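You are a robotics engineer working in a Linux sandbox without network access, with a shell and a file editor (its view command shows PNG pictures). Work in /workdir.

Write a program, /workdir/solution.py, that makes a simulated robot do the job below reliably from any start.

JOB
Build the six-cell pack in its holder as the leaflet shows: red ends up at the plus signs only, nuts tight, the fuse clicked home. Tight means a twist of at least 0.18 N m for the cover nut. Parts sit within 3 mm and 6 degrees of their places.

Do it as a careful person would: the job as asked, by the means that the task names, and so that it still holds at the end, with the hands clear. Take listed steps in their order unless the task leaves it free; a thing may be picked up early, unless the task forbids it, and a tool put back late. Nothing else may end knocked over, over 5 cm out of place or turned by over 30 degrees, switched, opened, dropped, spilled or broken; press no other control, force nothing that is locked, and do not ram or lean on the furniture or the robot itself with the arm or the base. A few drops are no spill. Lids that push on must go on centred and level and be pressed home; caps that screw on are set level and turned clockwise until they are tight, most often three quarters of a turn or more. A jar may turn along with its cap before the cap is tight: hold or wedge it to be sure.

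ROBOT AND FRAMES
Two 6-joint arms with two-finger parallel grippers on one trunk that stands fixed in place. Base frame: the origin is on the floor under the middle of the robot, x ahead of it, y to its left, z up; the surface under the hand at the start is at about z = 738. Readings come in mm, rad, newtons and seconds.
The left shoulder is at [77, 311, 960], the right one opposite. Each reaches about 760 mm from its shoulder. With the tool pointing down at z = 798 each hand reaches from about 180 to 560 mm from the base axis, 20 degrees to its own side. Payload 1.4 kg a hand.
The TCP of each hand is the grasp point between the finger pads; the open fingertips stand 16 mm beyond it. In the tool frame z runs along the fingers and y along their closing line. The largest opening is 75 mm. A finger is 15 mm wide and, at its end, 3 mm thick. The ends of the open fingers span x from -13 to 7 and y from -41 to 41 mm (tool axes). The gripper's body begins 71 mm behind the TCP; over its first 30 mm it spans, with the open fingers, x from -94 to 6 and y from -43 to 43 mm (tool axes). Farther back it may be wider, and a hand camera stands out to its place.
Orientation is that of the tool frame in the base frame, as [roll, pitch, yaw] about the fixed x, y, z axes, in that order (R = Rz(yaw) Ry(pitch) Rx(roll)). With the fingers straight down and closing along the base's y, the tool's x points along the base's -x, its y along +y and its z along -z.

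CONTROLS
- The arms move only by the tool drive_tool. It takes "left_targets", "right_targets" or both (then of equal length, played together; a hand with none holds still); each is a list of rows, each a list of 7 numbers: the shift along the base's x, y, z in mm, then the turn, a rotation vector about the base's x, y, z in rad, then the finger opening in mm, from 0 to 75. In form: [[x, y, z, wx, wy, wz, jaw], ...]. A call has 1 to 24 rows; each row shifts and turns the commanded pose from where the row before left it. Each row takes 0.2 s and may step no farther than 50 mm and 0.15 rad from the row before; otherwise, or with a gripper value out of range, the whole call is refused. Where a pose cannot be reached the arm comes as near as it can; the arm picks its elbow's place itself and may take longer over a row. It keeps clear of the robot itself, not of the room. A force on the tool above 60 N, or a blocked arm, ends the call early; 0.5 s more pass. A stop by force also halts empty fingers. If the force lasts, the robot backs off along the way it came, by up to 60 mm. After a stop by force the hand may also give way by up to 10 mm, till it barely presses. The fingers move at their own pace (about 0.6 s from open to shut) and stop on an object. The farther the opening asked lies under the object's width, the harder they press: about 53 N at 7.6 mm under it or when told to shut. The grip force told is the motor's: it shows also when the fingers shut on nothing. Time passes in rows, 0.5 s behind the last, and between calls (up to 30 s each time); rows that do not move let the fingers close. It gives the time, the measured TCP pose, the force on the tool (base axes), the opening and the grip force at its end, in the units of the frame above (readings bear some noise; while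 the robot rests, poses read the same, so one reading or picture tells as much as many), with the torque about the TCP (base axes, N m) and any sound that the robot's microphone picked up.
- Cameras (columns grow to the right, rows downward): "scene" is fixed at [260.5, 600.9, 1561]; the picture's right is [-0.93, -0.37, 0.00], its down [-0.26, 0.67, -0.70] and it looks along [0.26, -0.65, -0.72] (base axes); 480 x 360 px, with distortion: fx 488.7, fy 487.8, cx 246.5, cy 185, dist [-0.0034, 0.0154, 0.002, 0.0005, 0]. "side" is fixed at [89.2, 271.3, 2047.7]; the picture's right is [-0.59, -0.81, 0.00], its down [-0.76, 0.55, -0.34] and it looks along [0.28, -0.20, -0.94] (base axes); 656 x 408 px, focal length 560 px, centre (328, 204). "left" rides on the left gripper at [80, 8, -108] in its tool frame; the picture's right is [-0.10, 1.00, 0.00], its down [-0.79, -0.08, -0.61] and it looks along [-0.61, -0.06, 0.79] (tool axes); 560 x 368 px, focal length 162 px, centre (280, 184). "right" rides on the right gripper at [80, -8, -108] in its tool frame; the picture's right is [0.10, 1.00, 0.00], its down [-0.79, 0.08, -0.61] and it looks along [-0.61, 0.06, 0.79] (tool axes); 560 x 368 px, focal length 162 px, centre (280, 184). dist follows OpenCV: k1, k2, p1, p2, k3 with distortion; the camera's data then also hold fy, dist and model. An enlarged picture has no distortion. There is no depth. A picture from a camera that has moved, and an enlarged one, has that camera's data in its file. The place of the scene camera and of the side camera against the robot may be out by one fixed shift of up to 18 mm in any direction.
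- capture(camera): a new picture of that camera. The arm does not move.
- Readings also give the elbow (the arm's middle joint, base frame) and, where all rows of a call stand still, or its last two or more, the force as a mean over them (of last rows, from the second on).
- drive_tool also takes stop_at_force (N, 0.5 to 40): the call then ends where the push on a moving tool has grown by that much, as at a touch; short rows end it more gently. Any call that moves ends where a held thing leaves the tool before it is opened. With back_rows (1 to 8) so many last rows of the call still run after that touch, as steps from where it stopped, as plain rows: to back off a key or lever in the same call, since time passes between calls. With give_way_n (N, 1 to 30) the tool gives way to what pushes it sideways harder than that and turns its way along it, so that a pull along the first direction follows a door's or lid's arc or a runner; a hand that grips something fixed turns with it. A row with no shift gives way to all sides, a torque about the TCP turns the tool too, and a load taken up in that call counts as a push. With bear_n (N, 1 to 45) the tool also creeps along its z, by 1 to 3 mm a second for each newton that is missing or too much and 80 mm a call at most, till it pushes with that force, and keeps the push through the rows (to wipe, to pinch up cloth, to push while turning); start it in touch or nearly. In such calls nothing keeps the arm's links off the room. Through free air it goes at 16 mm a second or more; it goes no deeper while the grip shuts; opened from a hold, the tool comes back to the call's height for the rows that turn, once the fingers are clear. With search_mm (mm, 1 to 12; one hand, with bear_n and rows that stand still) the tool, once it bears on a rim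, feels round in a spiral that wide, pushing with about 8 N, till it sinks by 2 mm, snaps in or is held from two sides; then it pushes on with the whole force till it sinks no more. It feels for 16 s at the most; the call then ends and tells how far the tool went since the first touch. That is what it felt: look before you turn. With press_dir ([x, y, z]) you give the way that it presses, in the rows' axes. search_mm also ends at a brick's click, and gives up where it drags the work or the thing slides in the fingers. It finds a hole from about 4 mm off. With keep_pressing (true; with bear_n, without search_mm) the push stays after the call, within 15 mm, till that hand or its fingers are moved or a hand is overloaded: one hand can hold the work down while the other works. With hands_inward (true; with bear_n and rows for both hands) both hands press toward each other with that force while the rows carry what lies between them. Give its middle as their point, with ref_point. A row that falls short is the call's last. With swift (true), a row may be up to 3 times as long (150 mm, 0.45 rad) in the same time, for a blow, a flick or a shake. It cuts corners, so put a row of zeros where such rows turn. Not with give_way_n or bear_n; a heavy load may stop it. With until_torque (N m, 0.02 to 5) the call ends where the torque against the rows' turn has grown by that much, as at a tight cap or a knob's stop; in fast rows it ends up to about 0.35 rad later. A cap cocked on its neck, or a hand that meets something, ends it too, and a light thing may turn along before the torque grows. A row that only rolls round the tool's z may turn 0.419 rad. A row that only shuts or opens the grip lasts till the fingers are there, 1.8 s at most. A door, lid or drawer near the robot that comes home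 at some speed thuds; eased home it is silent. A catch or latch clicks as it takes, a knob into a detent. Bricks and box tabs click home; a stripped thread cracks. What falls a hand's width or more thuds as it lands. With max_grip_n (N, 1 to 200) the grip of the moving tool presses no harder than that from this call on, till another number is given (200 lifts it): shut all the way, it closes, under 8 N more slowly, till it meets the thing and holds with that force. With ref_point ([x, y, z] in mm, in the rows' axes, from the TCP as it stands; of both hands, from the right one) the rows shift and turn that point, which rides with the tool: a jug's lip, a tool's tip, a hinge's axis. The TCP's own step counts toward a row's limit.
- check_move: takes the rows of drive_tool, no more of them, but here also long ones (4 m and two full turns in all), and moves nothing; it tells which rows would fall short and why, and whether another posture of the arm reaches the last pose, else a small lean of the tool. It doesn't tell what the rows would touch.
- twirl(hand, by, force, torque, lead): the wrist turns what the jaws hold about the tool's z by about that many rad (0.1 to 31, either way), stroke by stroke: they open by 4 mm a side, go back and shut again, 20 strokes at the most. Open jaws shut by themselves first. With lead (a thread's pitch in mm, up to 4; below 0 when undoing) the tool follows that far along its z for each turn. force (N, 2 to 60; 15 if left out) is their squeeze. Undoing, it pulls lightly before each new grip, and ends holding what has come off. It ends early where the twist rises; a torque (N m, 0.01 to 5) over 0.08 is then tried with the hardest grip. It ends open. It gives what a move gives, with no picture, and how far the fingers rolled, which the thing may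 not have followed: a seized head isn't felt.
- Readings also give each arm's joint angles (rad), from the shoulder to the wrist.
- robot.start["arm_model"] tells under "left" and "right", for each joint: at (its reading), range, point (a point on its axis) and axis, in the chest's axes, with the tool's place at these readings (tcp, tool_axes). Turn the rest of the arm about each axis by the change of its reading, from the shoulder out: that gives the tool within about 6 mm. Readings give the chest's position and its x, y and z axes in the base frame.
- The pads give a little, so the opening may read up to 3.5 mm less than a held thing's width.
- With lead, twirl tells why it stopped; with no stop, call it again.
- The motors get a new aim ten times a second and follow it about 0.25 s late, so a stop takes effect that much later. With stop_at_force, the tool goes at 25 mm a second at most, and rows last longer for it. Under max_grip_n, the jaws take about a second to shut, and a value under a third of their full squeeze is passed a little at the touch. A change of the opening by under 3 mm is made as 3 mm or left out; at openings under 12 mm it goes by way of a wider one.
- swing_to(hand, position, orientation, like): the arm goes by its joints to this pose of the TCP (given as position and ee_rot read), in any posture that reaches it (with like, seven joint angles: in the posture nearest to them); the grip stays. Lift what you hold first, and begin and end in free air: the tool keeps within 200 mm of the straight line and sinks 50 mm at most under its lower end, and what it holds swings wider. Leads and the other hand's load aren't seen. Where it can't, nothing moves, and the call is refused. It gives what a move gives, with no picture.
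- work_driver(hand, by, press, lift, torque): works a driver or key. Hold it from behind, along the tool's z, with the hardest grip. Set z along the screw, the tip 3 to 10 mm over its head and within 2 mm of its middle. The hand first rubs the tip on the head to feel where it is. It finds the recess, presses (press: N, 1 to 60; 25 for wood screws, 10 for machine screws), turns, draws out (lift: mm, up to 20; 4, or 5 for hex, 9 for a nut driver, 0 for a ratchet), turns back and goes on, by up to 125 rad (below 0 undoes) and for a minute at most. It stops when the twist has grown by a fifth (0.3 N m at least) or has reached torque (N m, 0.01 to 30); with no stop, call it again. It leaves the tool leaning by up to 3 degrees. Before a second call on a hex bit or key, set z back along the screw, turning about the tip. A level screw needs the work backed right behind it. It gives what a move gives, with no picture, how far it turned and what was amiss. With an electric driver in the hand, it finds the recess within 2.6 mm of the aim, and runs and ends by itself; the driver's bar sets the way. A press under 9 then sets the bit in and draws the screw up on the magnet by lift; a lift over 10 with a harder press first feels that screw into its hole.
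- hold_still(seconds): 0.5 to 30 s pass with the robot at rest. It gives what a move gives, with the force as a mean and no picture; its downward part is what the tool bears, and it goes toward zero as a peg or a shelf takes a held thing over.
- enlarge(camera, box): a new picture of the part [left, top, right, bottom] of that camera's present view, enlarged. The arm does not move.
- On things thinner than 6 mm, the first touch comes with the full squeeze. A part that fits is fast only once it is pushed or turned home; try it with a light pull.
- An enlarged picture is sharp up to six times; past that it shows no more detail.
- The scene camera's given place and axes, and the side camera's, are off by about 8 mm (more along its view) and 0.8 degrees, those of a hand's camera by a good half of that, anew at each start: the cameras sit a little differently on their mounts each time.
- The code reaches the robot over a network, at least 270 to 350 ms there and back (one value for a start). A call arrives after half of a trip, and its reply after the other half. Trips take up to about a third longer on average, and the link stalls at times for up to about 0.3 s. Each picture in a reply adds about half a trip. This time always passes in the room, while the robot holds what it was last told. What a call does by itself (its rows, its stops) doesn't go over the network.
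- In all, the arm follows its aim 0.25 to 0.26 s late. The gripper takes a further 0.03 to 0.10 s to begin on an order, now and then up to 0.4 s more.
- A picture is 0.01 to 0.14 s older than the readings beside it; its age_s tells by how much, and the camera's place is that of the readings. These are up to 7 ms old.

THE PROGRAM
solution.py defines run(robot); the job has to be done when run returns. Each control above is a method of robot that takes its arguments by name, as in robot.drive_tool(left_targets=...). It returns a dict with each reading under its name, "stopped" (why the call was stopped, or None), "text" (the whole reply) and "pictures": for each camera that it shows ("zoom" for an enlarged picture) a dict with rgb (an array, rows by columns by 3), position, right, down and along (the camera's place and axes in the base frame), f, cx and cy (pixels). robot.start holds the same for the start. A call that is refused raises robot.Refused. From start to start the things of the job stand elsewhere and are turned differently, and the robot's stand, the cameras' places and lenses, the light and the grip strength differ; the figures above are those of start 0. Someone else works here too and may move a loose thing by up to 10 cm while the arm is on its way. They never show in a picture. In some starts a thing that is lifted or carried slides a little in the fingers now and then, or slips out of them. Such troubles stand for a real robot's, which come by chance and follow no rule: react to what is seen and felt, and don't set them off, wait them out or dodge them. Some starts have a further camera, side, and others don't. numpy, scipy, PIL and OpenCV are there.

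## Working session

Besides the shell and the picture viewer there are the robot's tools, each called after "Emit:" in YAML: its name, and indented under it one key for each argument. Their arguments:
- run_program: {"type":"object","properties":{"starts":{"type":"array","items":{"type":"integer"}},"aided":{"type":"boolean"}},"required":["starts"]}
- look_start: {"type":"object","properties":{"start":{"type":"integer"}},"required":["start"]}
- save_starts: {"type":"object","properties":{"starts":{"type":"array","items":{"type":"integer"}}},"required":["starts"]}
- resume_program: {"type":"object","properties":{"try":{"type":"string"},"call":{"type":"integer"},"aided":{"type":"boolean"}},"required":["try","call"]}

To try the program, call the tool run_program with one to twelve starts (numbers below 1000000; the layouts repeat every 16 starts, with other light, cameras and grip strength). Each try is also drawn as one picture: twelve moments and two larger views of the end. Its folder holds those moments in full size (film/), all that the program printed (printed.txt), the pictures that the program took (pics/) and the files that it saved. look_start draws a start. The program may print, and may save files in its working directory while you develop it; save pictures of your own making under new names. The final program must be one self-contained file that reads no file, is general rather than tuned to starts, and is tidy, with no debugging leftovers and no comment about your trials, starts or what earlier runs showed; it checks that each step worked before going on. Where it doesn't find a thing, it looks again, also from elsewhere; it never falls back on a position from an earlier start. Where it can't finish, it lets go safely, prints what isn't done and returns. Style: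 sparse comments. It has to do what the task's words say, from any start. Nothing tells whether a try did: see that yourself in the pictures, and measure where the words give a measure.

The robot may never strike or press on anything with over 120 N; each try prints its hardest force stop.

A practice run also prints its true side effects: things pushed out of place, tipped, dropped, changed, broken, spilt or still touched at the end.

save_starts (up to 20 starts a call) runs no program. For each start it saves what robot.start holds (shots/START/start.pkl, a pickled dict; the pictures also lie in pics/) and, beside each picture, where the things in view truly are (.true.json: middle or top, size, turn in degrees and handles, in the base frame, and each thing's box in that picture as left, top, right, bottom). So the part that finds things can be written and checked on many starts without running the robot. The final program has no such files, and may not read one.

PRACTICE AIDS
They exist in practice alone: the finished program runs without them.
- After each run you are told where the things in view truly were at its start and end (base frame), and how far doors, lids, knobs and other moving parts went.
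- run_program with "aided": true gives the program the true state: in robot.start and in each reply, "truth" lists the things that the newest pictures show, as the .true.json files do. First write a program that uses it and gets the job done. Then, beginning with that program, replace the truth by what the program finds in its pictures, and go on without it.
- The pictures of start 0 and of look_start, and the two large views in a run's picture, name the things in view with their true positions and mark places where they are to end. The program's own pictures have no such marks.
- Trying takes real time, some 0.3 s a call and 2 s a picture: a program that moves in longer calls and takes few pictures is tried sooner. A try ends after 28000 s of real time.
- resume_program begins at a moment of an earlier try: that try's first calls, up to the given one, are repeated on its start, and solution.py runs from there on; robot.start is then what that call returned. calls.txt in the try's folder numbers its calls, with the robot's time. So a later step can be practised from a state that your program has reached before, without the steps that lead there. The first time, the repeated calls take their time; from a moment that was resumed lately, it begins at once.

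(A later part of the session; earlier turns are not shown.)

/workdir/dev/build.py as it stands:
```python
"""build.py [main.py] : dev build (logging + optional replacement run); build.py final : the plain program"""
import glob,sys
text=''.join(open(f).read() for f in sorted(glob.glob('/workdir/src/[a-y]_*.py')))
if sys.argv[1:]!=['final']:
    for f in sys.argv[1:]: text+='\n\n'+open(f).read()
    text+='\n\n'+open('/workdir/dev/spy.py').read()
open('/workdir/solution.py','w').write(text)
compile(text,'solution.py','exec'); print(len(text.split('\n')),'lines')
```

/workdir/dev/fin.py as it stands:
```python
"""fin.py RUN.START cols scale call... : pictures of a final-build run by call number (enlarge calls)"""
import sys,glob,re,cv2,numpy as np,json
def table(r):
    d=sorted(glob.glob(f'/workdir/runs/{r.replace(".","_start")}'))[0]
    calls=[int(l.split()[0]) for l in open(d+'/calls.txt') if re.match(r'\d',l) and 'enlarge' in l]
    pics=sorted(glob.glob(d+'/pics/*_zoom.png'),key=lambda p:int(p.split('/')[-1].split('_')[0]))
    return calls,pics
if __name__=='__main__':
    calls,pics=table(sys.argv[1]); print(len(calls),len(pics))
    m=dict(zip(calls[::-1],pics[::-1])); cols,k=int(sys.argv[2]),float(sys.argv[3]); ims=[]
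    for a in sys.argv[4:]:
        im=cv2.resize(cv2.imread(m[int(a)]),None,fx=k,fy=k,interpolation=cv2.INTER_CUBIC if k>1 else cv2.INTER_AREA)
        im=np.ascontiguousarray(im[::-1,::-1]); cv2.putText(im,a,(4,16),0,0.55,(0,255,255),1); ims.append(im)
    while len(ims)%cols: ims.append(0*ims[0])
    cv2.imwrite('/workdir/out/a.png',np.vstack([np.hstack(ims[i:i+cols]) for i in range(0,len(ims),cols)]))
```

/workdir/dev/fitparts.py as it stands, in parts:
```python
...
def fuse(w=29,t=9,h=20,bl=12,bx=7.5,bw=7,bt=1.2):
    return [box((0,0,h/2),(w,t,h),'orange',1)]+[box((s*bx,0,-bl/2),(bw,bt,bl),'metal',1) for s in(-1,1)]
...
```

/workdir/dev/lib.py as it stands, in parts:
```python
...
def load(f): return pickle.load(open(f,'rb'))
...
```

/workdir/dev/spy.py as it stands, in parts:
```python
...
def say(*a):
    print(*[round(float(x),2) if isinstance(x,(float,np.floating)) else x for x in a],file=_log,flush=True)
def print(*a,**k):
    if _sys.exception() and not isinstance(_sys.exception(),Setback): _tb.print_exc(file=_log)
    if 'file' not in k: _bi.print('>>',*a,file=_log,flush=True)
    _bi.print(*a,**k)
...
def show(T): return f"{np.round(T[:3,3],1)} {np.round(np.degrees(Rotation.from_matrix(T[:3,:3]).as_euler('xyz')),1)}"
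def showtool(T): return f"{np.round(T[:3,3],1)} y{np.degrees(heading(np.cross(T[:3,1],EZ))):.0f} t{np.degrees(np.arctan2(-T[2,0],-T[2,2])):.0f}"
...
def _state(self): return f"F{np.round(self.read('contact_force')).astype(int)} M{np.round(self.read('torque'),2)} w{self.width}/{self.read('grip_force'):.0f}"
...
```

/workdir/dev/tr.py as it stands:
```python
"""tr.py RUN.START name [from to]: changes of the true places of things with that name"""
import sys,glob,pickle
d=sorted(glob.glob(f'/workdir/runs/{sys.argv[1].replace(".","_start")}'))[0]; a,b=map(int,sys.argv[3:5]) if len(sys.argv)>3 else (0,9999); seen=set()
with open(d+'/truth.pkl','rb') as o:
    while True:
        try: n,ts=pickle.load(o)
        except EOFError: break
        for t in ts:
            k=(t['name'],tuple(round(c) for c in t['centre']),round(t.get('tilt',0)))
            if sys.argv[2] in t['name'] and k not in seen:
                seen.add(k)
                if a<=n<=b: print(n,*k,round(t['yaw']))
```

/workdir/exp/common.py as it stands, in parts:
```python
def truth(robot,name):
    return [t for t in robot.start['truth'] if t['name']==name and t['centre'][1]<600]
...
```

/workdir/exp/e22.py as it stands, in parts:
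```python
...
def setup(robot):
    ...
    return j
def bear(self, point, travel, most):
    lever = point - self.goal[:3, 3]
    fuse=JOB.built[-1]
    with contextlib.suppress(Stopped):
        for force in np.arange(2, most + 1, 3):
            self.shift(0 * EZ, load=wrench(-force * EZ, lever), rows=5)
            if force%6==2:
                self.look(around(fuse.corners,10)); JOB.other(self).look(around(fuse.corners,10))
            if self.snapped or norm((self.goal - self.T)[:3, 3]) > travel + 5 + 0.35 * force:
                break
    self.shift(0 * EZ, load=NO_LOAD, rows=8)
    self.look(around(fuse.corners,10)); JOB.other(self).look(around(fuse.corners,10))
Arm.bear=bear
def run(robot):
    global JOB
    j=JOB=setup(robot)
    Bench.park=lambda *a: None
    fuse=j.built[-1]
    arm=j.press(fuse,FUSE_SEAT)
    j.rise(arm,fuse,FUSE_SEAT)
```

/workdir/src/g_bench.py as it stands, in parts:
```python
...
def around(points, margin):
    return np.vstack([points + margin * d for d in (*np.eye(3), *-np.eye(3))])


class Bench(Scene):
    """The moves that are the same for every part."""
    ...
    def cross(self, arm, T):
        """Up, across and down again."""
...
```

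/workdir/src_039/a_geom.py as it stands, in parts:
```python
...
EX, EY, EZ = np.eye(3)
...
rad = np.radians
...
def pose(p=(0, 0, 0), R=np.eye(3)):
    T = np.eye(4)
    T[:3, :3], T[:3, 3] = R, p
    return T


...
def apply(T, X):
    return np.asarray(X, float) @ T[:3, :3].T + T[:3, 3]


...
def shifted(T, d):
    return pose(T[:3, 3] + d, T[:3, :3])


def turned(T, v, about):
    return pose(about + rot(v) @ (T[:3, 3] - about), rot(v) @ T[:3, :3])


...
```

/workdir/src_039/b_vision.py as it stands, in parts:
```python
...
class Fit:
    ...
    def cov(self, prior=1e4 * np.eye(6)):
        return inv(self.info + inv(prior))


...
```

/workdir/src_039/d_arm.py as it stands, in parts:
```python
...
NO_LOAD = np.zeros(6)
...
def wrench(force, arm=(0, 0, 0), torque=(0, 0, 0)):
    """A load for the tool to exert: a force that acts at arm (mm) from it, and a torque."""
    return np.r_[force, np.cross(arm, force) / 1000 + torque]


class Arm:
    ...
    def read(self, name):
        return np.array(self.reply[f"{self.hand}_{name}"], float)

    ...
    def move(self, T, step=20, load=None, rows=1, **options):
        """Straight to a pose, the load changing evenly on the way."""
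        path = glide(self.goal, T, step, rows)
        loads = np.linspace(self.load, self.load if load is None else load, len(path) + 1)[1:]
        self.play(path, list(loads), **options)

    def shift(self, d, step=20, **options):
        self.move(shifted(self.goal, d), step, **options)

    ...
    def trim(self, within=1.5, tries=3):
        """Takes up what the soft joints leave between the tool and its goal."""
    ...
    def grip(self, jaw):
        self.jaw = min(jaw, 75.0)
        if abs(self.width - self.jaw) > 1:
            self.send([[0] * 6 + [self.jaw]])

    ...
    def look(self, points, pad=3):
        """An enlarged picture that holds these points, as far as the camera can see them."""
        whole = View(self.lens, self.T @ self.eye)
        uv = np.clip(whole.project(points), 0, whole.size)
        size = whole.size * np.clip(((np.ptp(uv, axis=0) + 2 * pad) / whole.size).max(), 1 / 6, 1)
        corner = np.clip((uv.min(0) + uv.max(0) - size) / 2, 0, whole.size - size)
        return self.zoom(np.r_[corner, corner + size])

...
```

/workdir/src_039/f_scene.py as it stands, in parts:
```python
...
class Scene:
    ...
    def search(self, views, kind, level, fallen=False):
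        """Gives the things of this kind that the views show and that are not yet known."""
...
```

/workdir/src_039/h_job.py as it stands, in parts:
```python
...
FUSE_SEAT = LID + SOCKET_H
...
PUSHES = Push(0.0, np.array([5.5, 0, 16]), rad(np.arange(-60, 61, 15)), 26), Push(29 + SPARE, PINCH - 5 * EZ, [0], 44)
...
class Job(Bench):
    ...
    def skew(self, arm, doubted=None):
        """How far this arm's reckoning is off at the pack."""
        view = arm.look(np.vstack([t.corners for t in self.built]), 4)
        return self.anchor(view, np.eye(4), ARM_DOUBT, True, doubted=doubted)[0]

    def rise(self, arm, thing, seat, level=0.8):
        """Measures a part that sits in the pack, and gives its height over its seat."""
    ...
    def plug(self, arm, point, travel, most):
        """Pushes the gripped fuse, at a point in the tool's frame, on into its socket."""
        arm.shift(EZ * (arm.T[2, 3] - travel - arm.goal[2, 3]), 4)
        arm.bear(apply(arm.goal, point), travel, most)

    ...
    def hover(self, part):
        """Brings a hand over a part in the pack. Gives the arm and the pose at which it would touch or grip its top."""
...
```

```bash
cd /workdir && grep -v "^  @" runs/041_start105/log.txt | cut -c1-200; ls runs/041_start105/v | grep png | tr '\n' ' '; python dev/tr.py 041.105 fuse 2>&1 | tail -30
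```

```text
#861 r cross<travel n19 [ 534.  -150.3  914.6] y0 t15 miss[1.1 0.8 3.9] F[9 3 2] M[-0.02  0.03 -0.01] w50.9/0 
   RISE fuse 5.2
#865 r press<run n7 [ 543.1 -150.2  894.6] y-7 t15 miss[0.6 1.2 5.7] F[3 1 1] M[-0.01  0.    0.02] w39.9/0 
#866 r trim<press n1 [ 543.1 -150.2  894.6] y-7 t15 miss[ 0.2  0.4 -1.9] F[-10  -4  -2] M[-0.02 -0.05 -0.01] w39.9/0 
#867 r trim<press n1 [ 543.1 -150.2  894.6] y-7 t15 miss[-0.8 -0.1 -3.4] F[9 3 2] M[0.02 0.07 0.01] w39.9/0 
#868 r trim<press n1 [ 543.1 -150.2  894.6] y-7 t15 miss[ 0.7 -0.2  3.9] F[-3 -1 -1] M[ 0.01 -0.01  0.01] w39.9/0 
#869 r press<run n7 [ 543.1 -150.2  874.1] y-7 t15 miss[0.4 0.3 1.1] F[6 1 2] M[0.01 0.04 0.01] w39.9/0 
#870 r trim<press n1 [ 543.1 -150.2  874.1] y-7 t15 miss[-0.8 -0.2 -0.2] F[11  4  1] M[ 0.    0.06 -0.01] w39.9/0 
#871 r press<run grip 0 F[-2  0  0] M[ 0.07 -0.02 -0.03] w28.1/58
#872 r plug<press n2 [ 543.1 -150.2  869.2] y-7 t15 miss[-0.9 -0.3  4.3] F[2 2 4] M[0.   0.07 0.  ] w28.1/58 
#873 r bear<plug n5 [ 543.1 -150.2  869.2] y-7 t15 miss[-1.8 -0.3  4.2] F[3 1 4] M[0.   0.06 0.05] w28.1/58 {'load': -2.0}
#876 r bear<plug n5 [ 543.1 -150.2  869.2] y-7 t15 miss[-1.6 -1.   3.1] F[-11  -3   3] M[-0.04 -0.01 -0.02] w28.1/58 {'load': -5.0}
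#877 r bear<plug n5 [ 543.1 -150.2  869.2] y-7 t15 miss[-2.5  0.2  2. ] F[-8 -2  5] M[-0.03  0.01  0.04] w28.1/58 {'load': -8.0}
#880 r bear<plug n5 [ 543.1 -150.2  869.2] y-7 t15 miss[-2.2 -0.6  1.4] F[ 2  1 12] M[-0.11  0.1  -0.01] w28.1/58 {'load': -11.0}
#881 r bear<plug n5 [ 543.1 -150.2  869.2] y-7 t15 miss[-2.8 -0.6  0.6] F[ 0  1 14] M[-0.12  0.1  -0.01] w28.1/58 {'load': -14.0}
#884 r bear<plug n5 [ 543.1 -150.2  869.2] y-7 t15 miss[-2.4 -0.6 -0.4] F[ 0 -1 16] M[-0.06  0.12  0.03] w28.1/58 {'load': -17.0}
#885 r bear<plug n5 [ 543.1 -150.2  869.2] y-7 t15 miss[-2.9 -0.4 -1.9] F[-1  0 19] M[-0.07  0.07 -0.03] w28.1/58 {'load': -20.0}
#888 r bear<plug n5 [ 543.1 -150.2  869.2] y-7 t15 miss[-3.4 -0.3 -3. ] F[ 1  0 21] M[-0.16  0.13  0.03] w28.1/58 {'load': -23.0}
   NOTE 889 heard: snap
#889 r bear<plug n5 [ 543.1 -150.2  869.2] y-7 t15 miss[-4.2 -1.  -8.4] F[-4 -1 21] M[-0.15  0.26  0.03] w28.1/58 {'load': -26.0}
#892 r bear<plug n8 [ 543.1 -150.2  869.2] y-7 t15 miss[-1.5 -0.9 -0.7] F[-12  -4   0] M[ 0.   -0.07 -0.04] w28.1/58 
#895 r press<run grip 40 F[-2  0 -1] M[ 0.02 -0.02 -0.01] w39.9/0
#896 r press<run n6 [ 543.1 -150.2  916.7] y-7 t15 miss[ 0.5 -1.4  4.5] F[ 0  1 -2] M[ 0.04 -0.07  0.  ] w39.9/0 
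#897 r press<run grip 50 F[-2  0  0] M[0.02 0.   0.03] w50.2/0
   RISE fuse -0.5
calls 899 real 101.93 cpu 4.53
0862.png 0863.png 0864.png 0874.png 0875.png 0878.png 0879.png 0882.png 0883.png 0886.png 0887.png 0890.png 0891.png 0893.png 0894.png 0898.png 0899.png 861 plug-in fuse (549, -133, 847) 6 84
861 fuse block (480, -4, 741) 0 -95
871 plug-in fuse (549, -135, 848) 0 85
873 plug-in fuse (549, -135, 848) 1 85
885 plug-in fuse (549, -135, 847) 1 85
889 plug-in fuse (549, -135, 842) 0 84
892 plug-in fuse (549, -135, 843) 0 85
```

```bash
cd /workdir && python dev/fin.py 039.105 3 1 866 899 934 >/dev/null 2>&1 || python dev/fin.py 039.105 3 1 867 899 934; cp out/a.png out/b.png; cd dev; python see.py 041.105 3 1 863p 886p 899p 875p 887p 891p; cd ..; python -c "
import cv2,numpy as np
cv2.imwrite('out/a.png',np.vstack([cv2.imread('out/b.png'),cv2.imread('out/a.png')]))"
```

```text
(no output)
```

View /workdir/out/a.png

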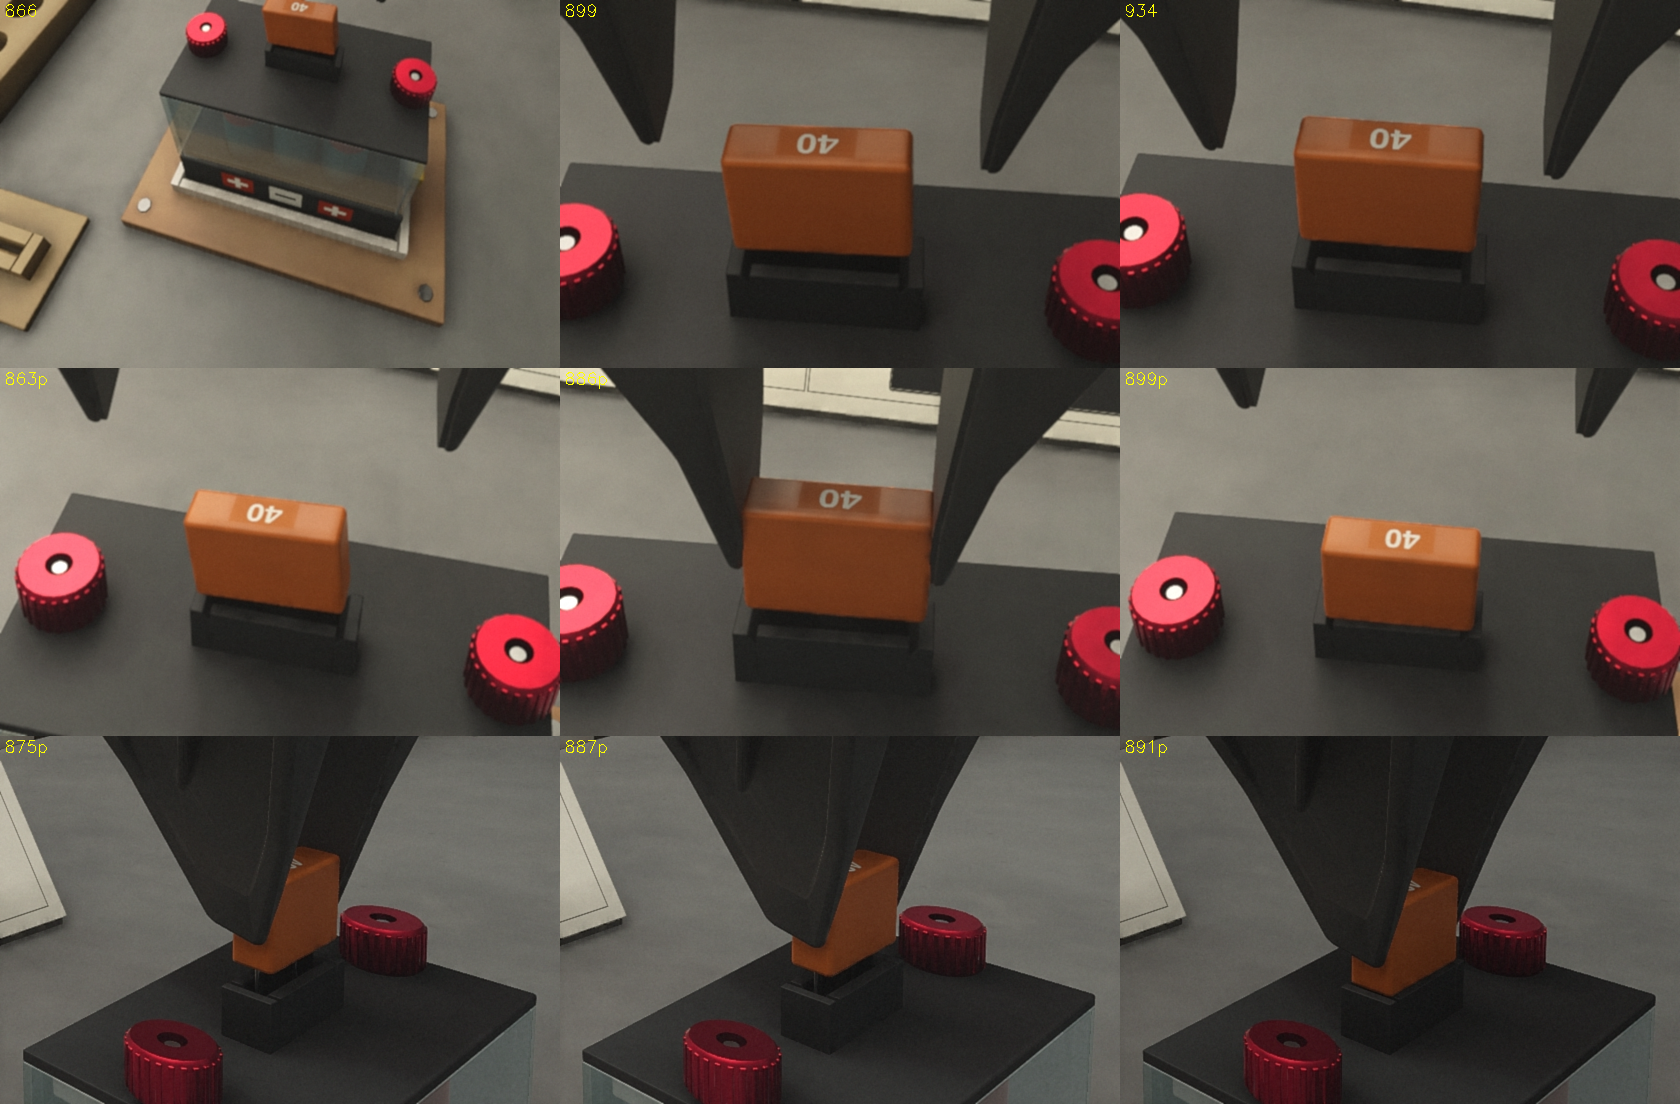

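```bash
cd /workdir && python - <<'E'
s=open('exp/e22.py').read()
s=s[:s.index('def bear')]+'''
def run(robot):
    j=setup(robot); fuse=j.built[-1]; l,r=j.arms if j.arms[0].hand=='left' else j.arms[::-1]
    say(robot.start['text']); say(showtool(r.T),show(r.T)); say([t for t in robot.start.get('truth',[]) if 'fuse' in str(t)])
    r.look(around(fuse.corners,10))
    P=_pk.load(open('/workdir/runs/041_start105/v/0875.pkl','rb'))['tool']
    j.cross(l,P); l.look(around(fuse.corners,10)); l.look(around(fuse.corners,60))
    say(l.reply['text']); say([t for t in l.reply.get('truth',[]) if 'fuse' in str(t)])
'''
open('exp/e23.py','w').write(s)
E
python dev/build.py exp/e23.py
```

```text
1884 lines
```

Emit:
resume_program:
  try: "039_start105"
  call: 893
  aided: true

```text
start 105: the program ran to its end; ended at 1570 s after 5 calls; force stops 0; side effects: cp cover is still touched; cp fuse is still touched; picture: runs/042_start105/film.png
truly, at the start (base frame, mm): round cell middle [470.0, 75.0, 773.0], turned 178.0 degrees; round cell middle [541.0, 72.0, 773.0], turned 178.0 degrees; round cell middle [409.0, 112.0, 767.0], turned 104.0 degrees; round cell middle [613.0, 70.0, 773.0], turned 178.0 degrees; round cell middle [550.0, 138.0, 767.0], turned -98.0 degrees; round cell middle [649.0, 68.0, 773.0], turned 178.0 degrees; contact board middle [358.0, -176.0, 736.0], turned 173.0 degrees; pack cover middle [663.0, -62.0, 765.0], turned 131.0 degrees; cover nut middle [584.0, -272.0, 738.0], turned -161.0 degrees; cover nut middle [547.0, -358.0, 738.0], turned 167.0 degrees; plug-in fuse middle [344.0, -59.0, 736.0], turned -110.0 degrees; fuse block middle [480.0, -4.0, 741.0], turned -95.0 degrees; cell block middle [559.0,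 72.0, 745.0], turned -2.0 degrees; cell case middle [548.0, -140.0, 789.0], turned -95.0 degrees
truly, at the end (base frame, mm): round cell middle [539.0, -109.0, 780.0], turned -140.0 degrees; round cell middle [563.0, -111.0, 780.0], turned 176.0 degrees; round cell middle [560.0, -160.0, 780.0], turned 162.0 degrees; round cell middle [535.0, -158.0, 780.0], turned -137.0 degrees; round cell middle [537.0, -134.0, 780.0], turned 143.0 degrees; contact board middle [550.0, -135.0, 818.0], turned -95.0 degrees; pack cover middle [550.0, -135.0, 804.0], turned -95.0 degrees; cover nut middle [553.0, -89.0, 831.0], turned -170.0 degrees; cover nut middle [545.0, -181.0, 831.0], turned 145.0 degrees; plug-in fuse middle [550.0, -134.0, 848.0], turned 84.0 degrees; cell case middle [549.0, -140.0, 789.0], turned -95.0 degrees; fuse block middle [480.0, -4.0, 741.0], turned -95.0 degrees; cell block middle [556.0, 72.0, 745.0], turned -2.0 degrees; leaflet middle [854.0, -139.0, 865.0], turned -100.0 degrees
```

```bash
cd /workdir && cat runs/042_start105/log.txt | cut -c1-330 | head -24; cd dev; ls ../runs/042_start105/v; python see.py 042.105 3 1 $(ls ../runs/042_start105/v | grep png | sed 's/^0*//; s/.png/p/')
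```

```text
time: 1561.1
left_position: [253.3, 408.5, 942.0]
left_ee_rot: [3.128, 0.01, -2.991]
left_contact_force: [0.9, -0.6, -0.7]
left_torque: [-0.03, 0.0, 0.0]
left_width: 74.9
left_grip_force: 0.1
left_joint angles: [-0.445, -0.035, 0.0, 2.009, 1.152, 1.581, -0.295]
left_elbow: [69.7, 305.2, 1224.1]
right_position: [553.2, -127.8, 837.8]
right_ee_rot: [3.056, 0.237, 3.002]
right_contact_force: [-2.1, 0.0, 42.2]
right_torque: [-0.26, 0.04, 0.06]
right_width: 31.5
right_grip_force: 58.1
right_joint angles: [0.309, 1.051, 0.0, 0.803, 1.038, 1.595, 0.435]
right_elbow: [296.7, -224.3, 1091.0]
right joints allow a turn about the tool's z of: [1.571, -2.618]
chest position: [-0.7, 0.3, 960.1]
chest axes: [[1.0, 0.0, 0.0008], [0.0, 1.0, -0.0002], [-0.0008, 0.0002, 1.0]]
stops so far: 2
[ 540.4 -150.1  838.2] y-6 t11 [ 540.4 -150.1  838.2] [179.4  10.9 174. ]
[{'name': 'plug-in fuse', 'centre': [550.0, -134.0, 848.0], 'size': [29.0, 9.0, 32.0], 'yaw': 84.0, 'tilt': 3, 'foot_top_z': [831.0, 864.0]}, {'name': 'fuse block', 'centre': [480.0, -4.0, 741.0], 'size': [56.0, 46.0, 18.0], 'yaw': -95.0, 'tilt': 0, 'foot_top_z': [732.0, 750.0]}]
#863 l cross<run n27 [560.5   2.8 943.9] y-34 t46 miss[-0.1  2.1  3.5] F[0 0 0] M[-0.01  0.   -0.03] w74.9/0 
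0861.pkl
0861.png
0864.pkl
0864.png
0865.pkl
0865.png
```

View /workdir/out/a.png

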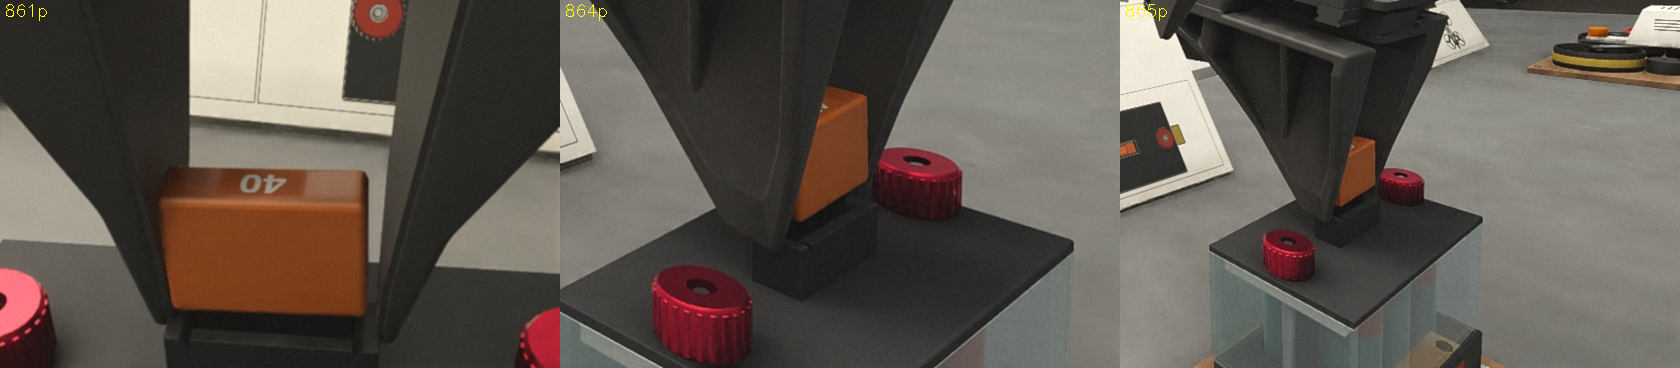

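```bash
cd /workdir; grep -n "def press" -A32 src_031/h_job.py; grep -n "def hover" -A16 src_031/h_job.py; for d in runs/030_* runs/031_*; do echo $d; awk '/PICK fuse/{f=1} f' $d/log.txt | grep -E "RISE|heard|>>|bear<press n8|press.* n8" | cut -c1-130 | head -14; done
```

```text
186:    def press(self, part, seat):
187-        """Presses a part down, harder and harder until it snaps in. Gives the arm."""
188-        arm, touching = self.hover(part)
189-        travel = self.rise(arm, part, seat)
190-        arm.jaw = 0.0
191-        arm.move(shifted(self.skew(arm) @ touching(), 8 * EZ), 5)
192-        arm.trim(1.2)
193-        arm.shift(-8 * EZ, 3)
194-        arm.bear(apply(arm.goal, (5.5, 0, 16)), travel, 29)
195-        arm.shift(35 * EZ, 8)
196-        arm.grip(50)
197-        return arm
198-
199-    def stroke(self, nut):
200-        """The arm, and the poses of the longest clockwise stroke that it can make round a nut."""
201-        axis, best = apply(self.case.T, (*apply(inv(self.case.T), nut.middle)[:2], LID + 3)), (0, None, None)
202-        for arm, tilt in itertools.product(self.arms, rad((20, 25, 30, 35, 40, 45))):
203-            P = tool(axis, 0, tilt) @ pose(-PINCH)
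204-            P = shifted(P, EZ * (axis[2] - apply(P, TIP_CORNERS)[:, 2].min()))
205-            ring = [turned(P, EZ * yaw, axis) for yaw in rad(np.arange(150, -151, -6))]
206-            for easy, poses in itertools.groupby(ring, lambda T: self.ease(nut, arm, 18, T) > 0.3):
207-                poses = list(poses)
208-                cut = max(0, len(poses) - 24)
209-                if easy and (worth := min(len(poses), 26) - 20 * tilt + 20) > best[0]:
210-                    best = worth, arm, poses[cut // 2:][:24]
211-        if best[1] is None:
212-            raise Setback("no hand can turn the nut")
213-        return best[1:]
214-
215-    def tighten(self, nut):
216-        """Runs a nut down, stroke by stroke, until it sits on the lid and resists."""
217-        arm, stroke = self.stroke(nut)
218-        stroke, lead = [inv(self.case.T) @ T for T in stroke], 0.8 * (len(stroke) - 1) / 60
174:    def hover(self, part):
175-        """Brings shut fingers over a part in the pack. Gives the arm and the pose at which they touch its top."""
176-        def touching(yaw, tilt):
177-            P = tool((*part.middle[:2], part.corners[:, 2].max()), yaw, tilt)
178-            return P @ pose((-5.5, 0, -16))
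179-
180-        square = wrap(heading(self.case.T[:3, 1]), np.pi)
181-        _, arm, yaw, tilt = max(((min(0.8, self.ease(part, arm, 0, touching(square + yaw, tilt))) - tilt - 0.2 * abs(yaw), arm, square + yaw, tilt)
182-                                 for arm in self.arms for yaw in rad(np.arange(-60, 61, 15)) for tilt in TILTS[TILTS > 0.1]), key=FIRST)
183-        self.travel(arm, shifted(touching(yaw, tilt), 35 * EZ))
184-        return arm, functools.partial(touching, yaw, tilt)
185-
186-    def press(self, part, seat):
187-        """Presses a part down, harder and harder until it snaps in. Gives the arm."""
188-        arm, touching = self.hover(part)
189-        travel = self.rise(arm, part, seat)
190-        arm.jaw = 0.0
runs/030_start1
runs/030_start10
runs/030_start11
   RISE fuse 6.43
   RISE fuse 5.83
   NOTE 1013 heard: snap
#1014 r press<finish n8 [512.4 -97.1 885.9] y-3 t20 miss[ 0.7  0.4 -4.1] F[6 3 1] M[-0.03  0.04  0.01] w0.0/43 
   RISE fuse 0.78
>> The pack is built.
runs/030_start13
>> fuse: the fingers missed the fuse
>> fuse: the fuse does not go in
>> fuse: the fuse is not in its place
>> Stopping: the fuse could not be fitted.
>> Not done: fuse
runs/030_start14
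runs/030_start2
   RISE fuse 7.01
  @1167 rise<press FUSE s0.68 n84 [502.7  24.6 848.7] [ 1.2 -0.5 84.3] moved[-0.   0.1  5.1] 0.1s
   RISE fuse 5.12
   NOTE 1178 heard: snap
#1179 l press<finish n8 [502.   24.5 885.7] y-5 t25 miss[-0.8  0.6  0. ] F[ 8 -6  0] M[ 0.    0.03 -0.01] w0.0/37 
   RISE fuse 0.69
>> The pack is built.
runs/030_start3
>> fuse: the fuse does not go in
>> fuse: the fuse does not go in
>> fuse: the fuse does not go in
>> fuse: the fuse does not go in
>> fuse: the fuse does not go in
>> fuse: the fuse does not go in
>> Stopping: the fuse could not be fitted.
>> Not done: fuse
runs/030_start4
runs/030_start8
runs/030_start9
>> fuse: the fuse does not go in
>> fuse: the fuse does not go in
>> fuse: the fuse does not go in
>> fuse: the fuse is not in its place
>> fuse: no hand can take the fuse as it lies
>> fuse: no hand can take the fuse as it lies
>> Stopping: the fuse could not be fitted.
>> Not done: fuse
runs/031_start1
>> fuse: the fuse is not in its place
   RISE fuse 10.74
   RISE fuse 10.55
   RISE fuse 10.87
#208 l bear<press n8 [553.9  62.9 903.2] y-9 t29 miss[-1.6  0.5 -3.1] F[-2  1 -1] M[ 0.02  0.02 -0.05] w0.0/35 
   RISE fuse 4.03
   RISE fuse 4.17
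   NOTE 226 heard: snap
#227 l bear<press n8 [555.   65.6 899.3] y-9 t29 miss[-2.5 -2.8 -2.9] F[-10   5  -3] M[-0.1   0.01 -0.01] w0.0/39 
   RISE fuse -0.83
>> The pack is built.
runs/031_start10
>> fuse: the fingers missed the fuse
>> fuse: the fingers missed the fuse
>> fuse: the fingers missed the fuse
>> fuse: the fuse is not as it was seen
   RISE fuse 5.74
   RISE fuse 5.32
   NOTE 333 heard: thud stopped in row 4 (left hand): the force on the tool passed its limit at 60 N (the readings are from after 
>> fuse: stopped in row 4 (left hand): the force on the tool passed its limit at 60 N (the readings are from after the stop); the 
>> fuse: the fuse is not as it was seen
>> Stopping: the fuse could not be fitted.
>> Not done: fuse
runs/031_start13
>> fuse: the fingers missed the fuse
   RISE fuse 4.11
   RISE fuse 4.75
#227 l bear<press n8 [514.4  80.3 881.8] y5 t20 miss[-0.   0.3  1. ] F[-6  3 -1] M[-0.07 -0.05  0.05] w0.0/40 
   RISE fuse 2.11
   RISE fuse 2.15
   NOTE 246 heard: snap
#247 l bear<press n8 [515.1  81.1 879.6] y5 t20 miss[ 0.7  0.3 -1.5] F[-8  4 -2] M[-0.01 -0.03 -0.06] w0.0/46 
   RISE fuse 1.17
>> The pack is built.
runs/031_start14
>> fuse: the fingers missed the fuse
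>> fuse: no fuse is to be seen
>> fuse: no fuse is to be seen
>> fuse: no fuse is to be seen
>> fuse: no fuse is to be seen
>> fuse: no fuse is to be seen
>> Stopping: the fuse could not be fitted.
>> Not done: fuse
runs/031_start3
runs/031_start4
   RISE fuse 5.48
   RISE fuse 3.77
#182 l bear<press n8 [503.7  97.3 889.2] y8 t15 miss[2.1 1.5 0.7] F[ 8 -5  2] M[0.05 0.04 0.08] w0.0/42 
   RISE fuse 4.02
   RISE fuse 4.62
#206 l bear<press n8 [503.5  96.9 889.9] y8 t15 miss[-1.7  1.6 -0.3] F[-6  3 -2] M[ 0.04 -0.05 -0.04] w0.0/41 
   RISE fuse 4.4
>> fuse: the fuse does not go home
   RISE fuse 5.41
   RISE fuse 4.65
   RISE fuse 4.15
#253 l bear<press n8 [503.3  97.3 891.1] y8 t15 miss[-2.   1.2 -0.7] F[ 8 -4  2] M[0.   0.09 0.  ] w0.0/42 
   RISE fuse 3.52
   RISE fuse 3.81
runs/031_start9
   RISE fuse 4.89
   RISE fuse 4.06
#187 r bear<press n8 [ 540.3 -152.7  886.6] y-7 t20 miss[-0.6 -0.8 -3.7] F[-9 -3 -3] M[ 0.01 -0.07 -0.04] w0.0/44 
   RISE fuse -1.55
   RISE fuse -1.96
#202 r bear<press n8 [ 539.  -152.6  883.1] y-7 t20 miss[-0.5 -0.4 -1.9] F[-7 -3 -2] M[ 0.03 -0.05 -0.02] w0.0/45 
   RISE fuse -1.43
>> The pack is built.
```

```bash
cd /workdir && python - <<'E'
s=open('exp/e22.py').read()
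s=s[:s.index('def run')]+'''
def press2(self, part, seat, jaw, point, off=(0,0,0), turn=(0,0,0), grip=False, most=44):
    arm, touching = self.hover(part)
    travel = self.rise(arm, part, seat)
    arm.jaw, over = jaw, (24 - point[2]) * EZ
    P = self.skew(arm) @ touching() @ pose(PUSHES[1].point - point)
    P = turned(P, rad(np.array(turn,float)), apply(P,point)) if any(turn) else P
    arm.move(shifted(P, over+off), 5)
    arm.trim(1.2)
    arm.shift(-over, 3)
    if grip:
        arm.trim(1.2); arm.grip(0)
    self.plug(arm, point, travel, most)
    arm.grip(jaw)
    arm.shift(over + 27 * EZ, 8)
    arm.grip(50)
    return arm
def run(robot):
    global JOB
    j=JOB=setup(robot)
    Bench.park=lambda *a: None
    fuse=j.built[-1]
    arm=press2(j,fuse,FUSE_SEAT,**eval(open('/workdir/exp/args.txt').read()))
    j.rise(arm,fuse,FUSE_SEAT)
'''
open('exp/e24.py','w').write(s)
E
echo "dict(jaw=16,point=np.array([5.5,0,16]))" > exp/args.txt
cat > dev/pr.sh <<'E'
d=$(ls -d /workdir/runs/* | tail -1); r=$(basename $d | sed 's/_start/./')
grep -E "plug|heard|RISE|Error|Setback" $d/log.txt | sed -E 's/bear<plug n[0-9]+ \[[^]]*\] y[-0-9]+ t[0-9]+//' | cut -c1-150; python /workdir/dev/tr.py $r plug-in | tr '\n' ';' | sed 's/plug-in fuse//g'
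E
python dev/build.py exp/e24.py
```

```text
1913 lines
```

Emit:
resume_program:
  try: "039_start105"
  call: 860
  aided: true

```text
start 105: the program ran to its end; ended at 1561 s after 46 calls; force stops 0; side effects: none; picture: runs/043_start105/film.png
truly, at the start (base frame, mm): round cell middle [470.0, 75.0, 773.0], turned 178.0 degrees; round cell middle [541.0, 72.0, 773.0], turned 178.0 degrees; round cell middle [409.0, 112.0, 767.0], turned 104.0 degrees; round cell middle [613.0, 70.0, 773.0], turned 178.0 degrees; round cell middle [550.0, 138.0, 767.0], turned -98.0 degrees; round cell middle [649.0, 68.0, 773.0], turned 178.0 degrees; contact board middle [358.0, -176.0, 736.0], turned 173.0 degrees; pack cover middle [663.0, -62.0, 765.0], turned 131.0 degrees; cover nut middle [584.0, -272.0, 738.0], turned -161.0 degrees; cover nut middle [547.0, -358.0, 738.0], turned 167.0 degrees; plug-in fuse middle [344.0, -59.0, 736.0], turned -110.0 degrees; fuse block middle [480.0, -4.0, 741.0], turned -95.0 degrees; cell block middle [559.0, 72.0, 745.0], turned -2.0 degrees; cell case middle [548.0, -140.0, 789.0], turned -95.0 degrees
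truly, at the end (base frame, mm): round cell middle [539.0, -109.0, 780.0], turned -140.0 degrees; round cell middle [563.0, -112.0, 780.0], turned 175.0 degrees; round cell middle [559.0, -160.0, 780.0], turned 162.0 degrees; round cell middle [535.0, -158.0, 780.0], turned -137.0 degrees; round cell middle [537.0, -134.0, 780.0], turned 142.0 degrees; contact board middle [549.0, -135.0, 819.0], turned -96.0 degrees; pack cover middle [549.0, -135.0, 804.0], turned -95.0 degrees; cover nut middle [553.0, -90.0, 832.0], turned -171.0 degrees; cover nut middle [544.0, -181.0, 832.0], turned 144.0 degrees; plug-in fuse middle [549.0, -135.0, 847.0], turned 85.0 degrees; cell case middle [548.0, -140.0, 789.0], turned -96.0 degrees; cell block middle [556.0, 72.0, 745.0], turned -2.0 degrees; fuse block middle [480.0, -4.0, 741.0], turned -95.0 degrees; leaflet middle [854.0, -139.0, 865.0], turned -100.0 degrees
```

```bash
cd /workdir && sh dev/pr.sh
```

```text
   RISE fuse 3.79
#868 r plug<press2 n1 [ 546.6 -150.5  886.5] y-7 t15 miss[-0.1 -0.1  3.6] F[-2 -1  0] M[0.03 0.01 0.01] w16.0/1 
#869 r  miss[-0.  -2.4  2.6] F[9 4 5] M[-0.03  0.15 -0.03] w16.0/1 {'load': -2.0}
#872 r  miss[-1.2 -1.3  1.2] F[2 0 7] M[-0.02  0.14 -0.01] w16.0/1 {'load': -5.0}
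#873 r  miss[-0.5 -2.   0.4] F[-5 -2  7] M[-0.04  0.07  0.01] w16.0/0 {'load': -8.0}
#876 r  miss[-1.2 -2.7 -0.6] F[ 5  2 12] M[-0.05  0.16 -0.02] w16.0/0 {'load': -11.0}
#877 r  miss[-1.9 -2.  -1.7] F[ 0  0 14] M[-0.07  0.15  0.04] w16.0/0 {'load': -14.0}
#880 r  miss[-2.1 -1.9 -2.1] F[ 0  0 16] M[-0.08  0.15  0.01] w16.0/0 {'load': -17.0}
#881 r  miss[-3.3 -1.7 -3.6] F[-4 -1 17] M[-0.06  0.14  0.1 ] w16.0/0 {'load': -20.0}
#884 r  miss[-4.2 -1.9 -4.4] F[-2 -1 21] M[-0.14  0.14  0.09] w16.0/1 {'load': -23.0}
#885 r  miss[-6.6 -2.5 -7. ] F[-3 -1 23] M[-0.19  0.18  0.17] w16.0/0 {'load': -26.0}
#888 r  miss[-7.6 -2.6 -7.9] F[-2 -1 27] M[-0.12  0.14  0.04] w16.0/1 {'load': -29.0}
#889 r  miss[ -9.2  -2.7 -13. ] F[-2 -1 27] M[-0.15  0.16  0.12] w16.0/0 {'load': -32.0}
#892 r  miss[ -9.3  -2.6 -14.4] F[-3 -1 30] M[-0.07  0.12  0.03] w16.0/1 {'load': -35.0}
#893 r  miss[-10.3  -2.8 -15.5] F[-1  0 33] M[-0.15  0.14  0.09] w16.0/0 {'load': -38.0}
#896 r  miss[-10.9  -2.9 -16.7] F[-3 -1 34] M[-0.16  0.13  0.07] w16.0/0 {'load': -41.0}
#897 r  miss[-11.2  -2.9 -17.7] F[ 0 -1 38] M[-0.1   0.14  0.06] w16.0/0 {'load': -44.0}
#900 r  miss[ 0.3 -0.5  2.7] F[6 2 1] M[-0.02  0.09 -0.06] w16.0/0 
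   RISE fuse 5.83
861  (549, -133, 847) 6 84;867  (549, -133, 847) 5 84;869  (549, -134, 847) 1 84;877  (549, -135, 847) 1 84;880  (549, -134, 847) 2 84;881  (548, -134, 847) 4 84;884  (548, -134, 847) 5 84;885  (547, -134, 847) 9 85;888  (547, -134, 847) 10 85;889  (547, -134, 847) 11 85;892  (547, -134, 846) 11 85;893  (546, -134, 846) 12 85;
```

```bash
cd /workdir/dev && python see.py 043.105 3 1 871p 883p 899p 870p 882p 898p
```

```text
(no output)
```

View /workdir/out/a.png

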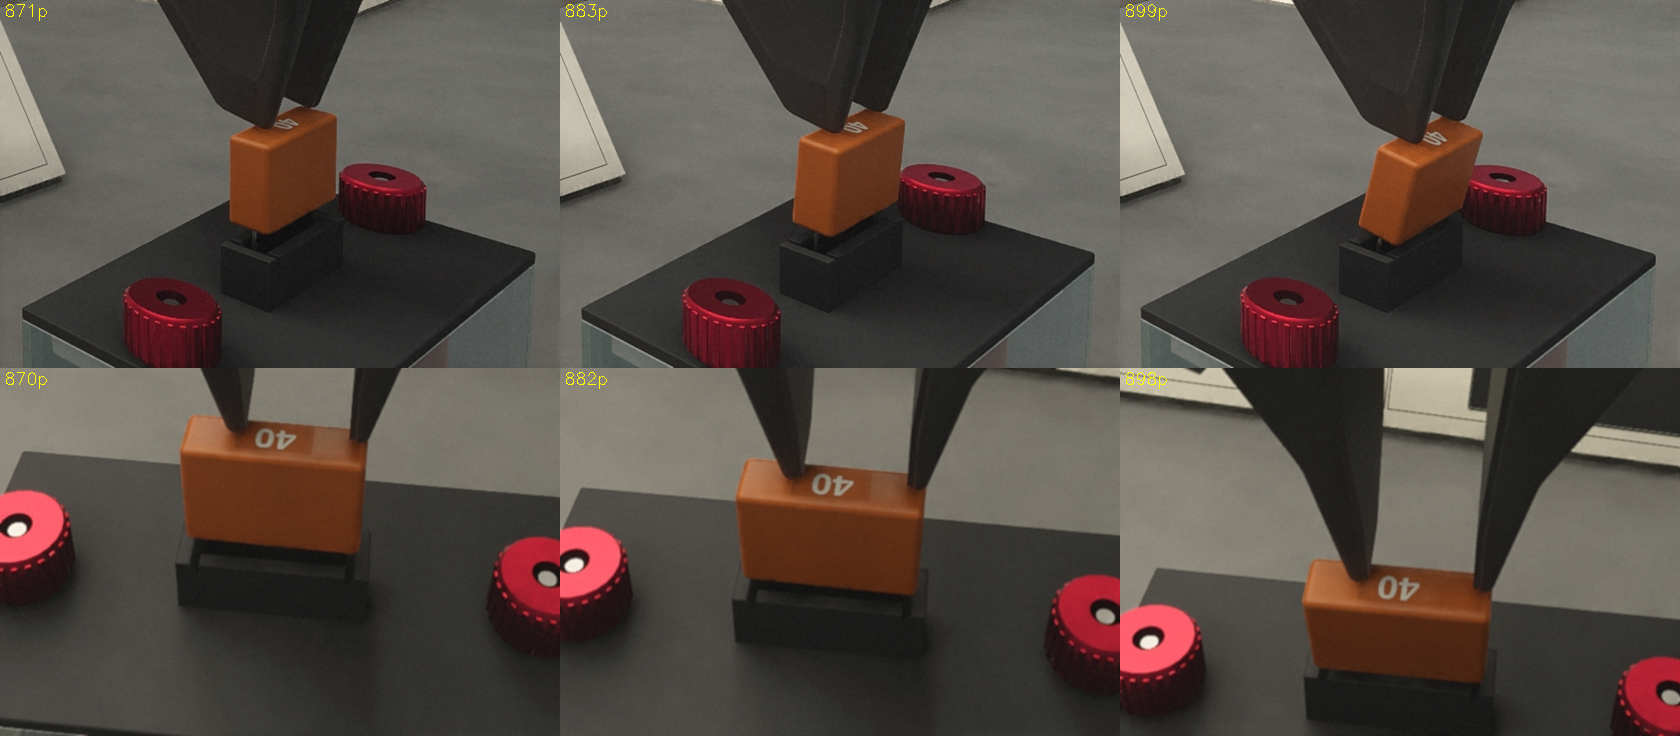

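```bash
cd /workdir && cat > dev/snap.py <<'E'
"""snap.py RUN... : true tilt/yaw/z of the fuse along each push"""
import sys,glob,re,pickle
for run in sys.argv[1:]:
  for d in sorted(glob.glob(f'/workdir/runs/{run}_*')):
    tr={};cov={}
    try:
        with open(d+'/truth.pkl','rb') as o:
            while True:
                try: n,t=pickle.load(o)
                except EOFError: break
                for x in t:
                    if x['name']=='plug-in fuse': tr[n]=x
                    if x['name']=='pack cover': cov[n]=x
    except FileNotFoundError: continue
    out='';snap=False
    for l in open(d+'/log.txt'):
        if 'plug<press' in l: out=d[-11:]+' '
        elif 'heard: snap' in l and out: out+='SNAP'
        elif 'bear<plug' in l and out:
            n=int(l.split()[0][1:]); F=re.search(r'F\[(.*?)\]',l)[1].split()[2]
            if n in tr and (int(F)>9 or ' n8' in l): x=tr[n]; out+=f"{F}:{x['tilt']}"+(f"y{(x['yaw']-cov[n]['yaw']+90)%180-90:.0f}" if n in cov and (x['yaw']-cov[n]['yaw'])%180 else '')+(f"z{x['centre'][2]-cov[n]['centre'][2]-39:.0f}" if n in cov else '')+' '
            if ' n8' in l: print(out); out=''
E
python dev/snap.py 032 033 034 035 036 037 038 040 | grep ':'
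```

```text
032_start10 11:1y-1z4 12:1y-1z4 14:1z4 18:1z4 22:1z3 SNAP23:1z-1 -1:1y-1z-1 
032_start13 12:1z4 16:1z4 15:1z3 19:1z3 SNAP23:1z-1 2:1z-1 
/032_start4 11:2y2z5 13:2y2z5 16:2y2z5 19:2y2z4 20:2y2z4 23:2y2z4 SNAP24:1y2z0 0:1y1z-1 
033_start16 10:2y-1z4 12:2y-2z4 13:2y-1z0 SNAP18:2y-1z0 0:2y-1z-1 
033_start17 11:2y2z4 10:2y1z3 SNAP16:2y1z0 -1:2y1z0 
033_start24 10:2y-1z4 12:2y-2z3 15:2y-1z3 17:2y-1z3 SNAP19:1y-1z0 0:1y-1z-1 
033_start25 10:1y-1z5 10:1y-1z5 14:1y-1z5 16:2y-1z4 18:1y-1z4 20:2y-1z4 23:2y-1z4 SNAP25:1y-1z-1 0:1y-1z0 
033_start26 10:1z4 12:1z4 16:1y-1z3 18:1z3 SNAP20:0z-1 1:0z-1 
033_start31 10:3y-2z4 16:3y-2z4 16:3y-2z4 21:3y-2z4 23:2y-2z4 SNAP24:2y-2z0 -1:1y-2z0 
034_start15 13:2y-1z4 14:2y-1z4 18:3y-1z4 20:2y-1z4 23:2y-1z3 26:2y-1z3 27:2y-1z3 SNAP28:2y-1z0 0:1y-1z0 
034_start27 11:5z4 12:5z3 SNAP15:4z0 0:4z0 
034_start29 10:0z3 13:0z3 SNAP16:0z-1 0:0z-1 
034_start30 10:4y1z5 16:5z5 16:4z5 19:5z4 18:4z4 22:5z4 24:4z4 26:4z3 SNAP27:4z0 0:4y1z-1 
034_start33 11:3y2z5 10:2y2z5 14:2y2z4 16:2y2z4 20:2y2z3 23:2y2z3 SNAP23:1y2z0 0:1y2z0 
034_start42 12:6y2z5 16:6y1z4 16:6y1z4 19:6z3 23:6y1z2 SNAP24:6z-1 2:6z-1 
035_start15 11:1y-1z4 15:1z4 16:1y-1z4 20:1y-1z4 23:1y-1z3 23:1y-1z3 26:1y-1z3 SNAP28:1y-1z-1 0:0z0 
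035_start25 12:1z5 15:1z5 18:1z4 19:1z4 SNAP21:1z0 0:0z0 
035_start30 10:1z4 12:1z4 14:1y-1z4 18:1z4 18:1y-1z3 23:1z3 22:1z3 SNAP28:0z0 0:1z-1 
035_start31 12:0z4 15:0z4 16:0z4 19:0z4 23:0z4 SNAP25:0z-1 3:0z-1 
036_start32 13:1y-1z4 15:2y-1z4 19:1y-1z4 21:1y-1z3 24:1y-1z3 SNAP25:0y-1z-1 2:0y-1z-1 
036_start35 1:1z0 
036_start43 13:1z4 17:1z4 20:1z4 22:1z4 23:1z4 SNAP26:0z-1 1:0z-1 
036_start46 12:2y-1z5 12:2y-1z5 15:2y-1z5 18:2y-1z5 19:2y-1z4 23:2y-1z4 24:2y-1z4 26:1y-1z4 SNAP28:1y-1z0 1:1y-1z-1 
036_start56 10:3y-2z3 12:3y-2z3 15:2y-2z4 18:2y-2z4 22:2y-2z4 22:2y-2z4 24:2y-2z4 SNAP1:1y-1z-1 
037_start51 12:2y2z4 14:2y2z4 SNAP16:2y2z0 0:2y1z0 
037_start57 4:2z1 
037_start61 10:2y-1z4 13:2y-1z4 14:2y-1z4 18:2y-1z4 19:2y-1z3 22:2y-1z3 27:2y-1z3 26:2y-1z3 SNAP29:1y-1z-1 1:1y-1z-1 
038_start62 10:1y-1z5 15:1y-1z5 18:1y-1z5 18:1y-1z4 22:1y-1z4 23:1y-1z4 25:1y-1z4 SNAP27:0y-1z0 0:0y-1z0 
038_start63 10:3z3 13:3z3 SNAP18:3z0 2:2z0 
038_start65 12:3y2z4 14:3y2z4 SNAP14:1y2z0 -1:1y2z0 
038_start66 10:1z4 12:1z4 14:1z4 17:1z4 19:1z3 21:1z3 SNAP2:1z-1 
40_start105 13:1y-1z4 12:1y-1z4 15:1y-1z4 19:1y-1z4 21:1y-1z4 23:1y-1z4 27:1y-1z3 28:1y-1z3 SNAP30:0y-1z0 2:0y-1z0 
040_start57 11:1y-1z5 11:1y-1z5 16:1y-1z5 16:1y-1z4 20:1y-1z4 23:1y-1z4 SNAP25:0y-1z0 1:0y-1z-1 
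```

```bash
cd /workdir && python - <<'E'
s=open('exp/e22.py').read()
s=s[:s.index('def bear')]+'''
def run(robot):
    j=setup(robot); fuse=j.built[-1]; l,r=j.arms if j.arms[0].hand=='left' else j.arms[::-1]
    say(showtool(r.T),show(r.T),_state(r)); say([t for t in robot.start.get('truth',[]) if 'fuse' in str(t)])
    r.jaw=0.0
    r.look(around(fuse.corners,10))
    lever = apply(r.goal,PUSHES[1].point) - r.goal[:3, 3]
    exec(open('/workdir/exp/args.txt').read(),{**globals(),**locals()})
    r.shift(0 * EZ, load=NO_LOAD, rows=8)
    r.look(around(fuse.corners,10))
'''
open('exp/e25.py','w').write(s)
E
cat > exp/args.txt <<'E'
for force in np.arange(2, 45, 3):
    r.shift(0 * EZ, load=wrench(-force * EZ, lever), rows=5)
    r.look(around(fuse.corners,10))
    if r.snapped: break
E
python dev/build.py exp/e25.py
```

```text
1886 lines
```

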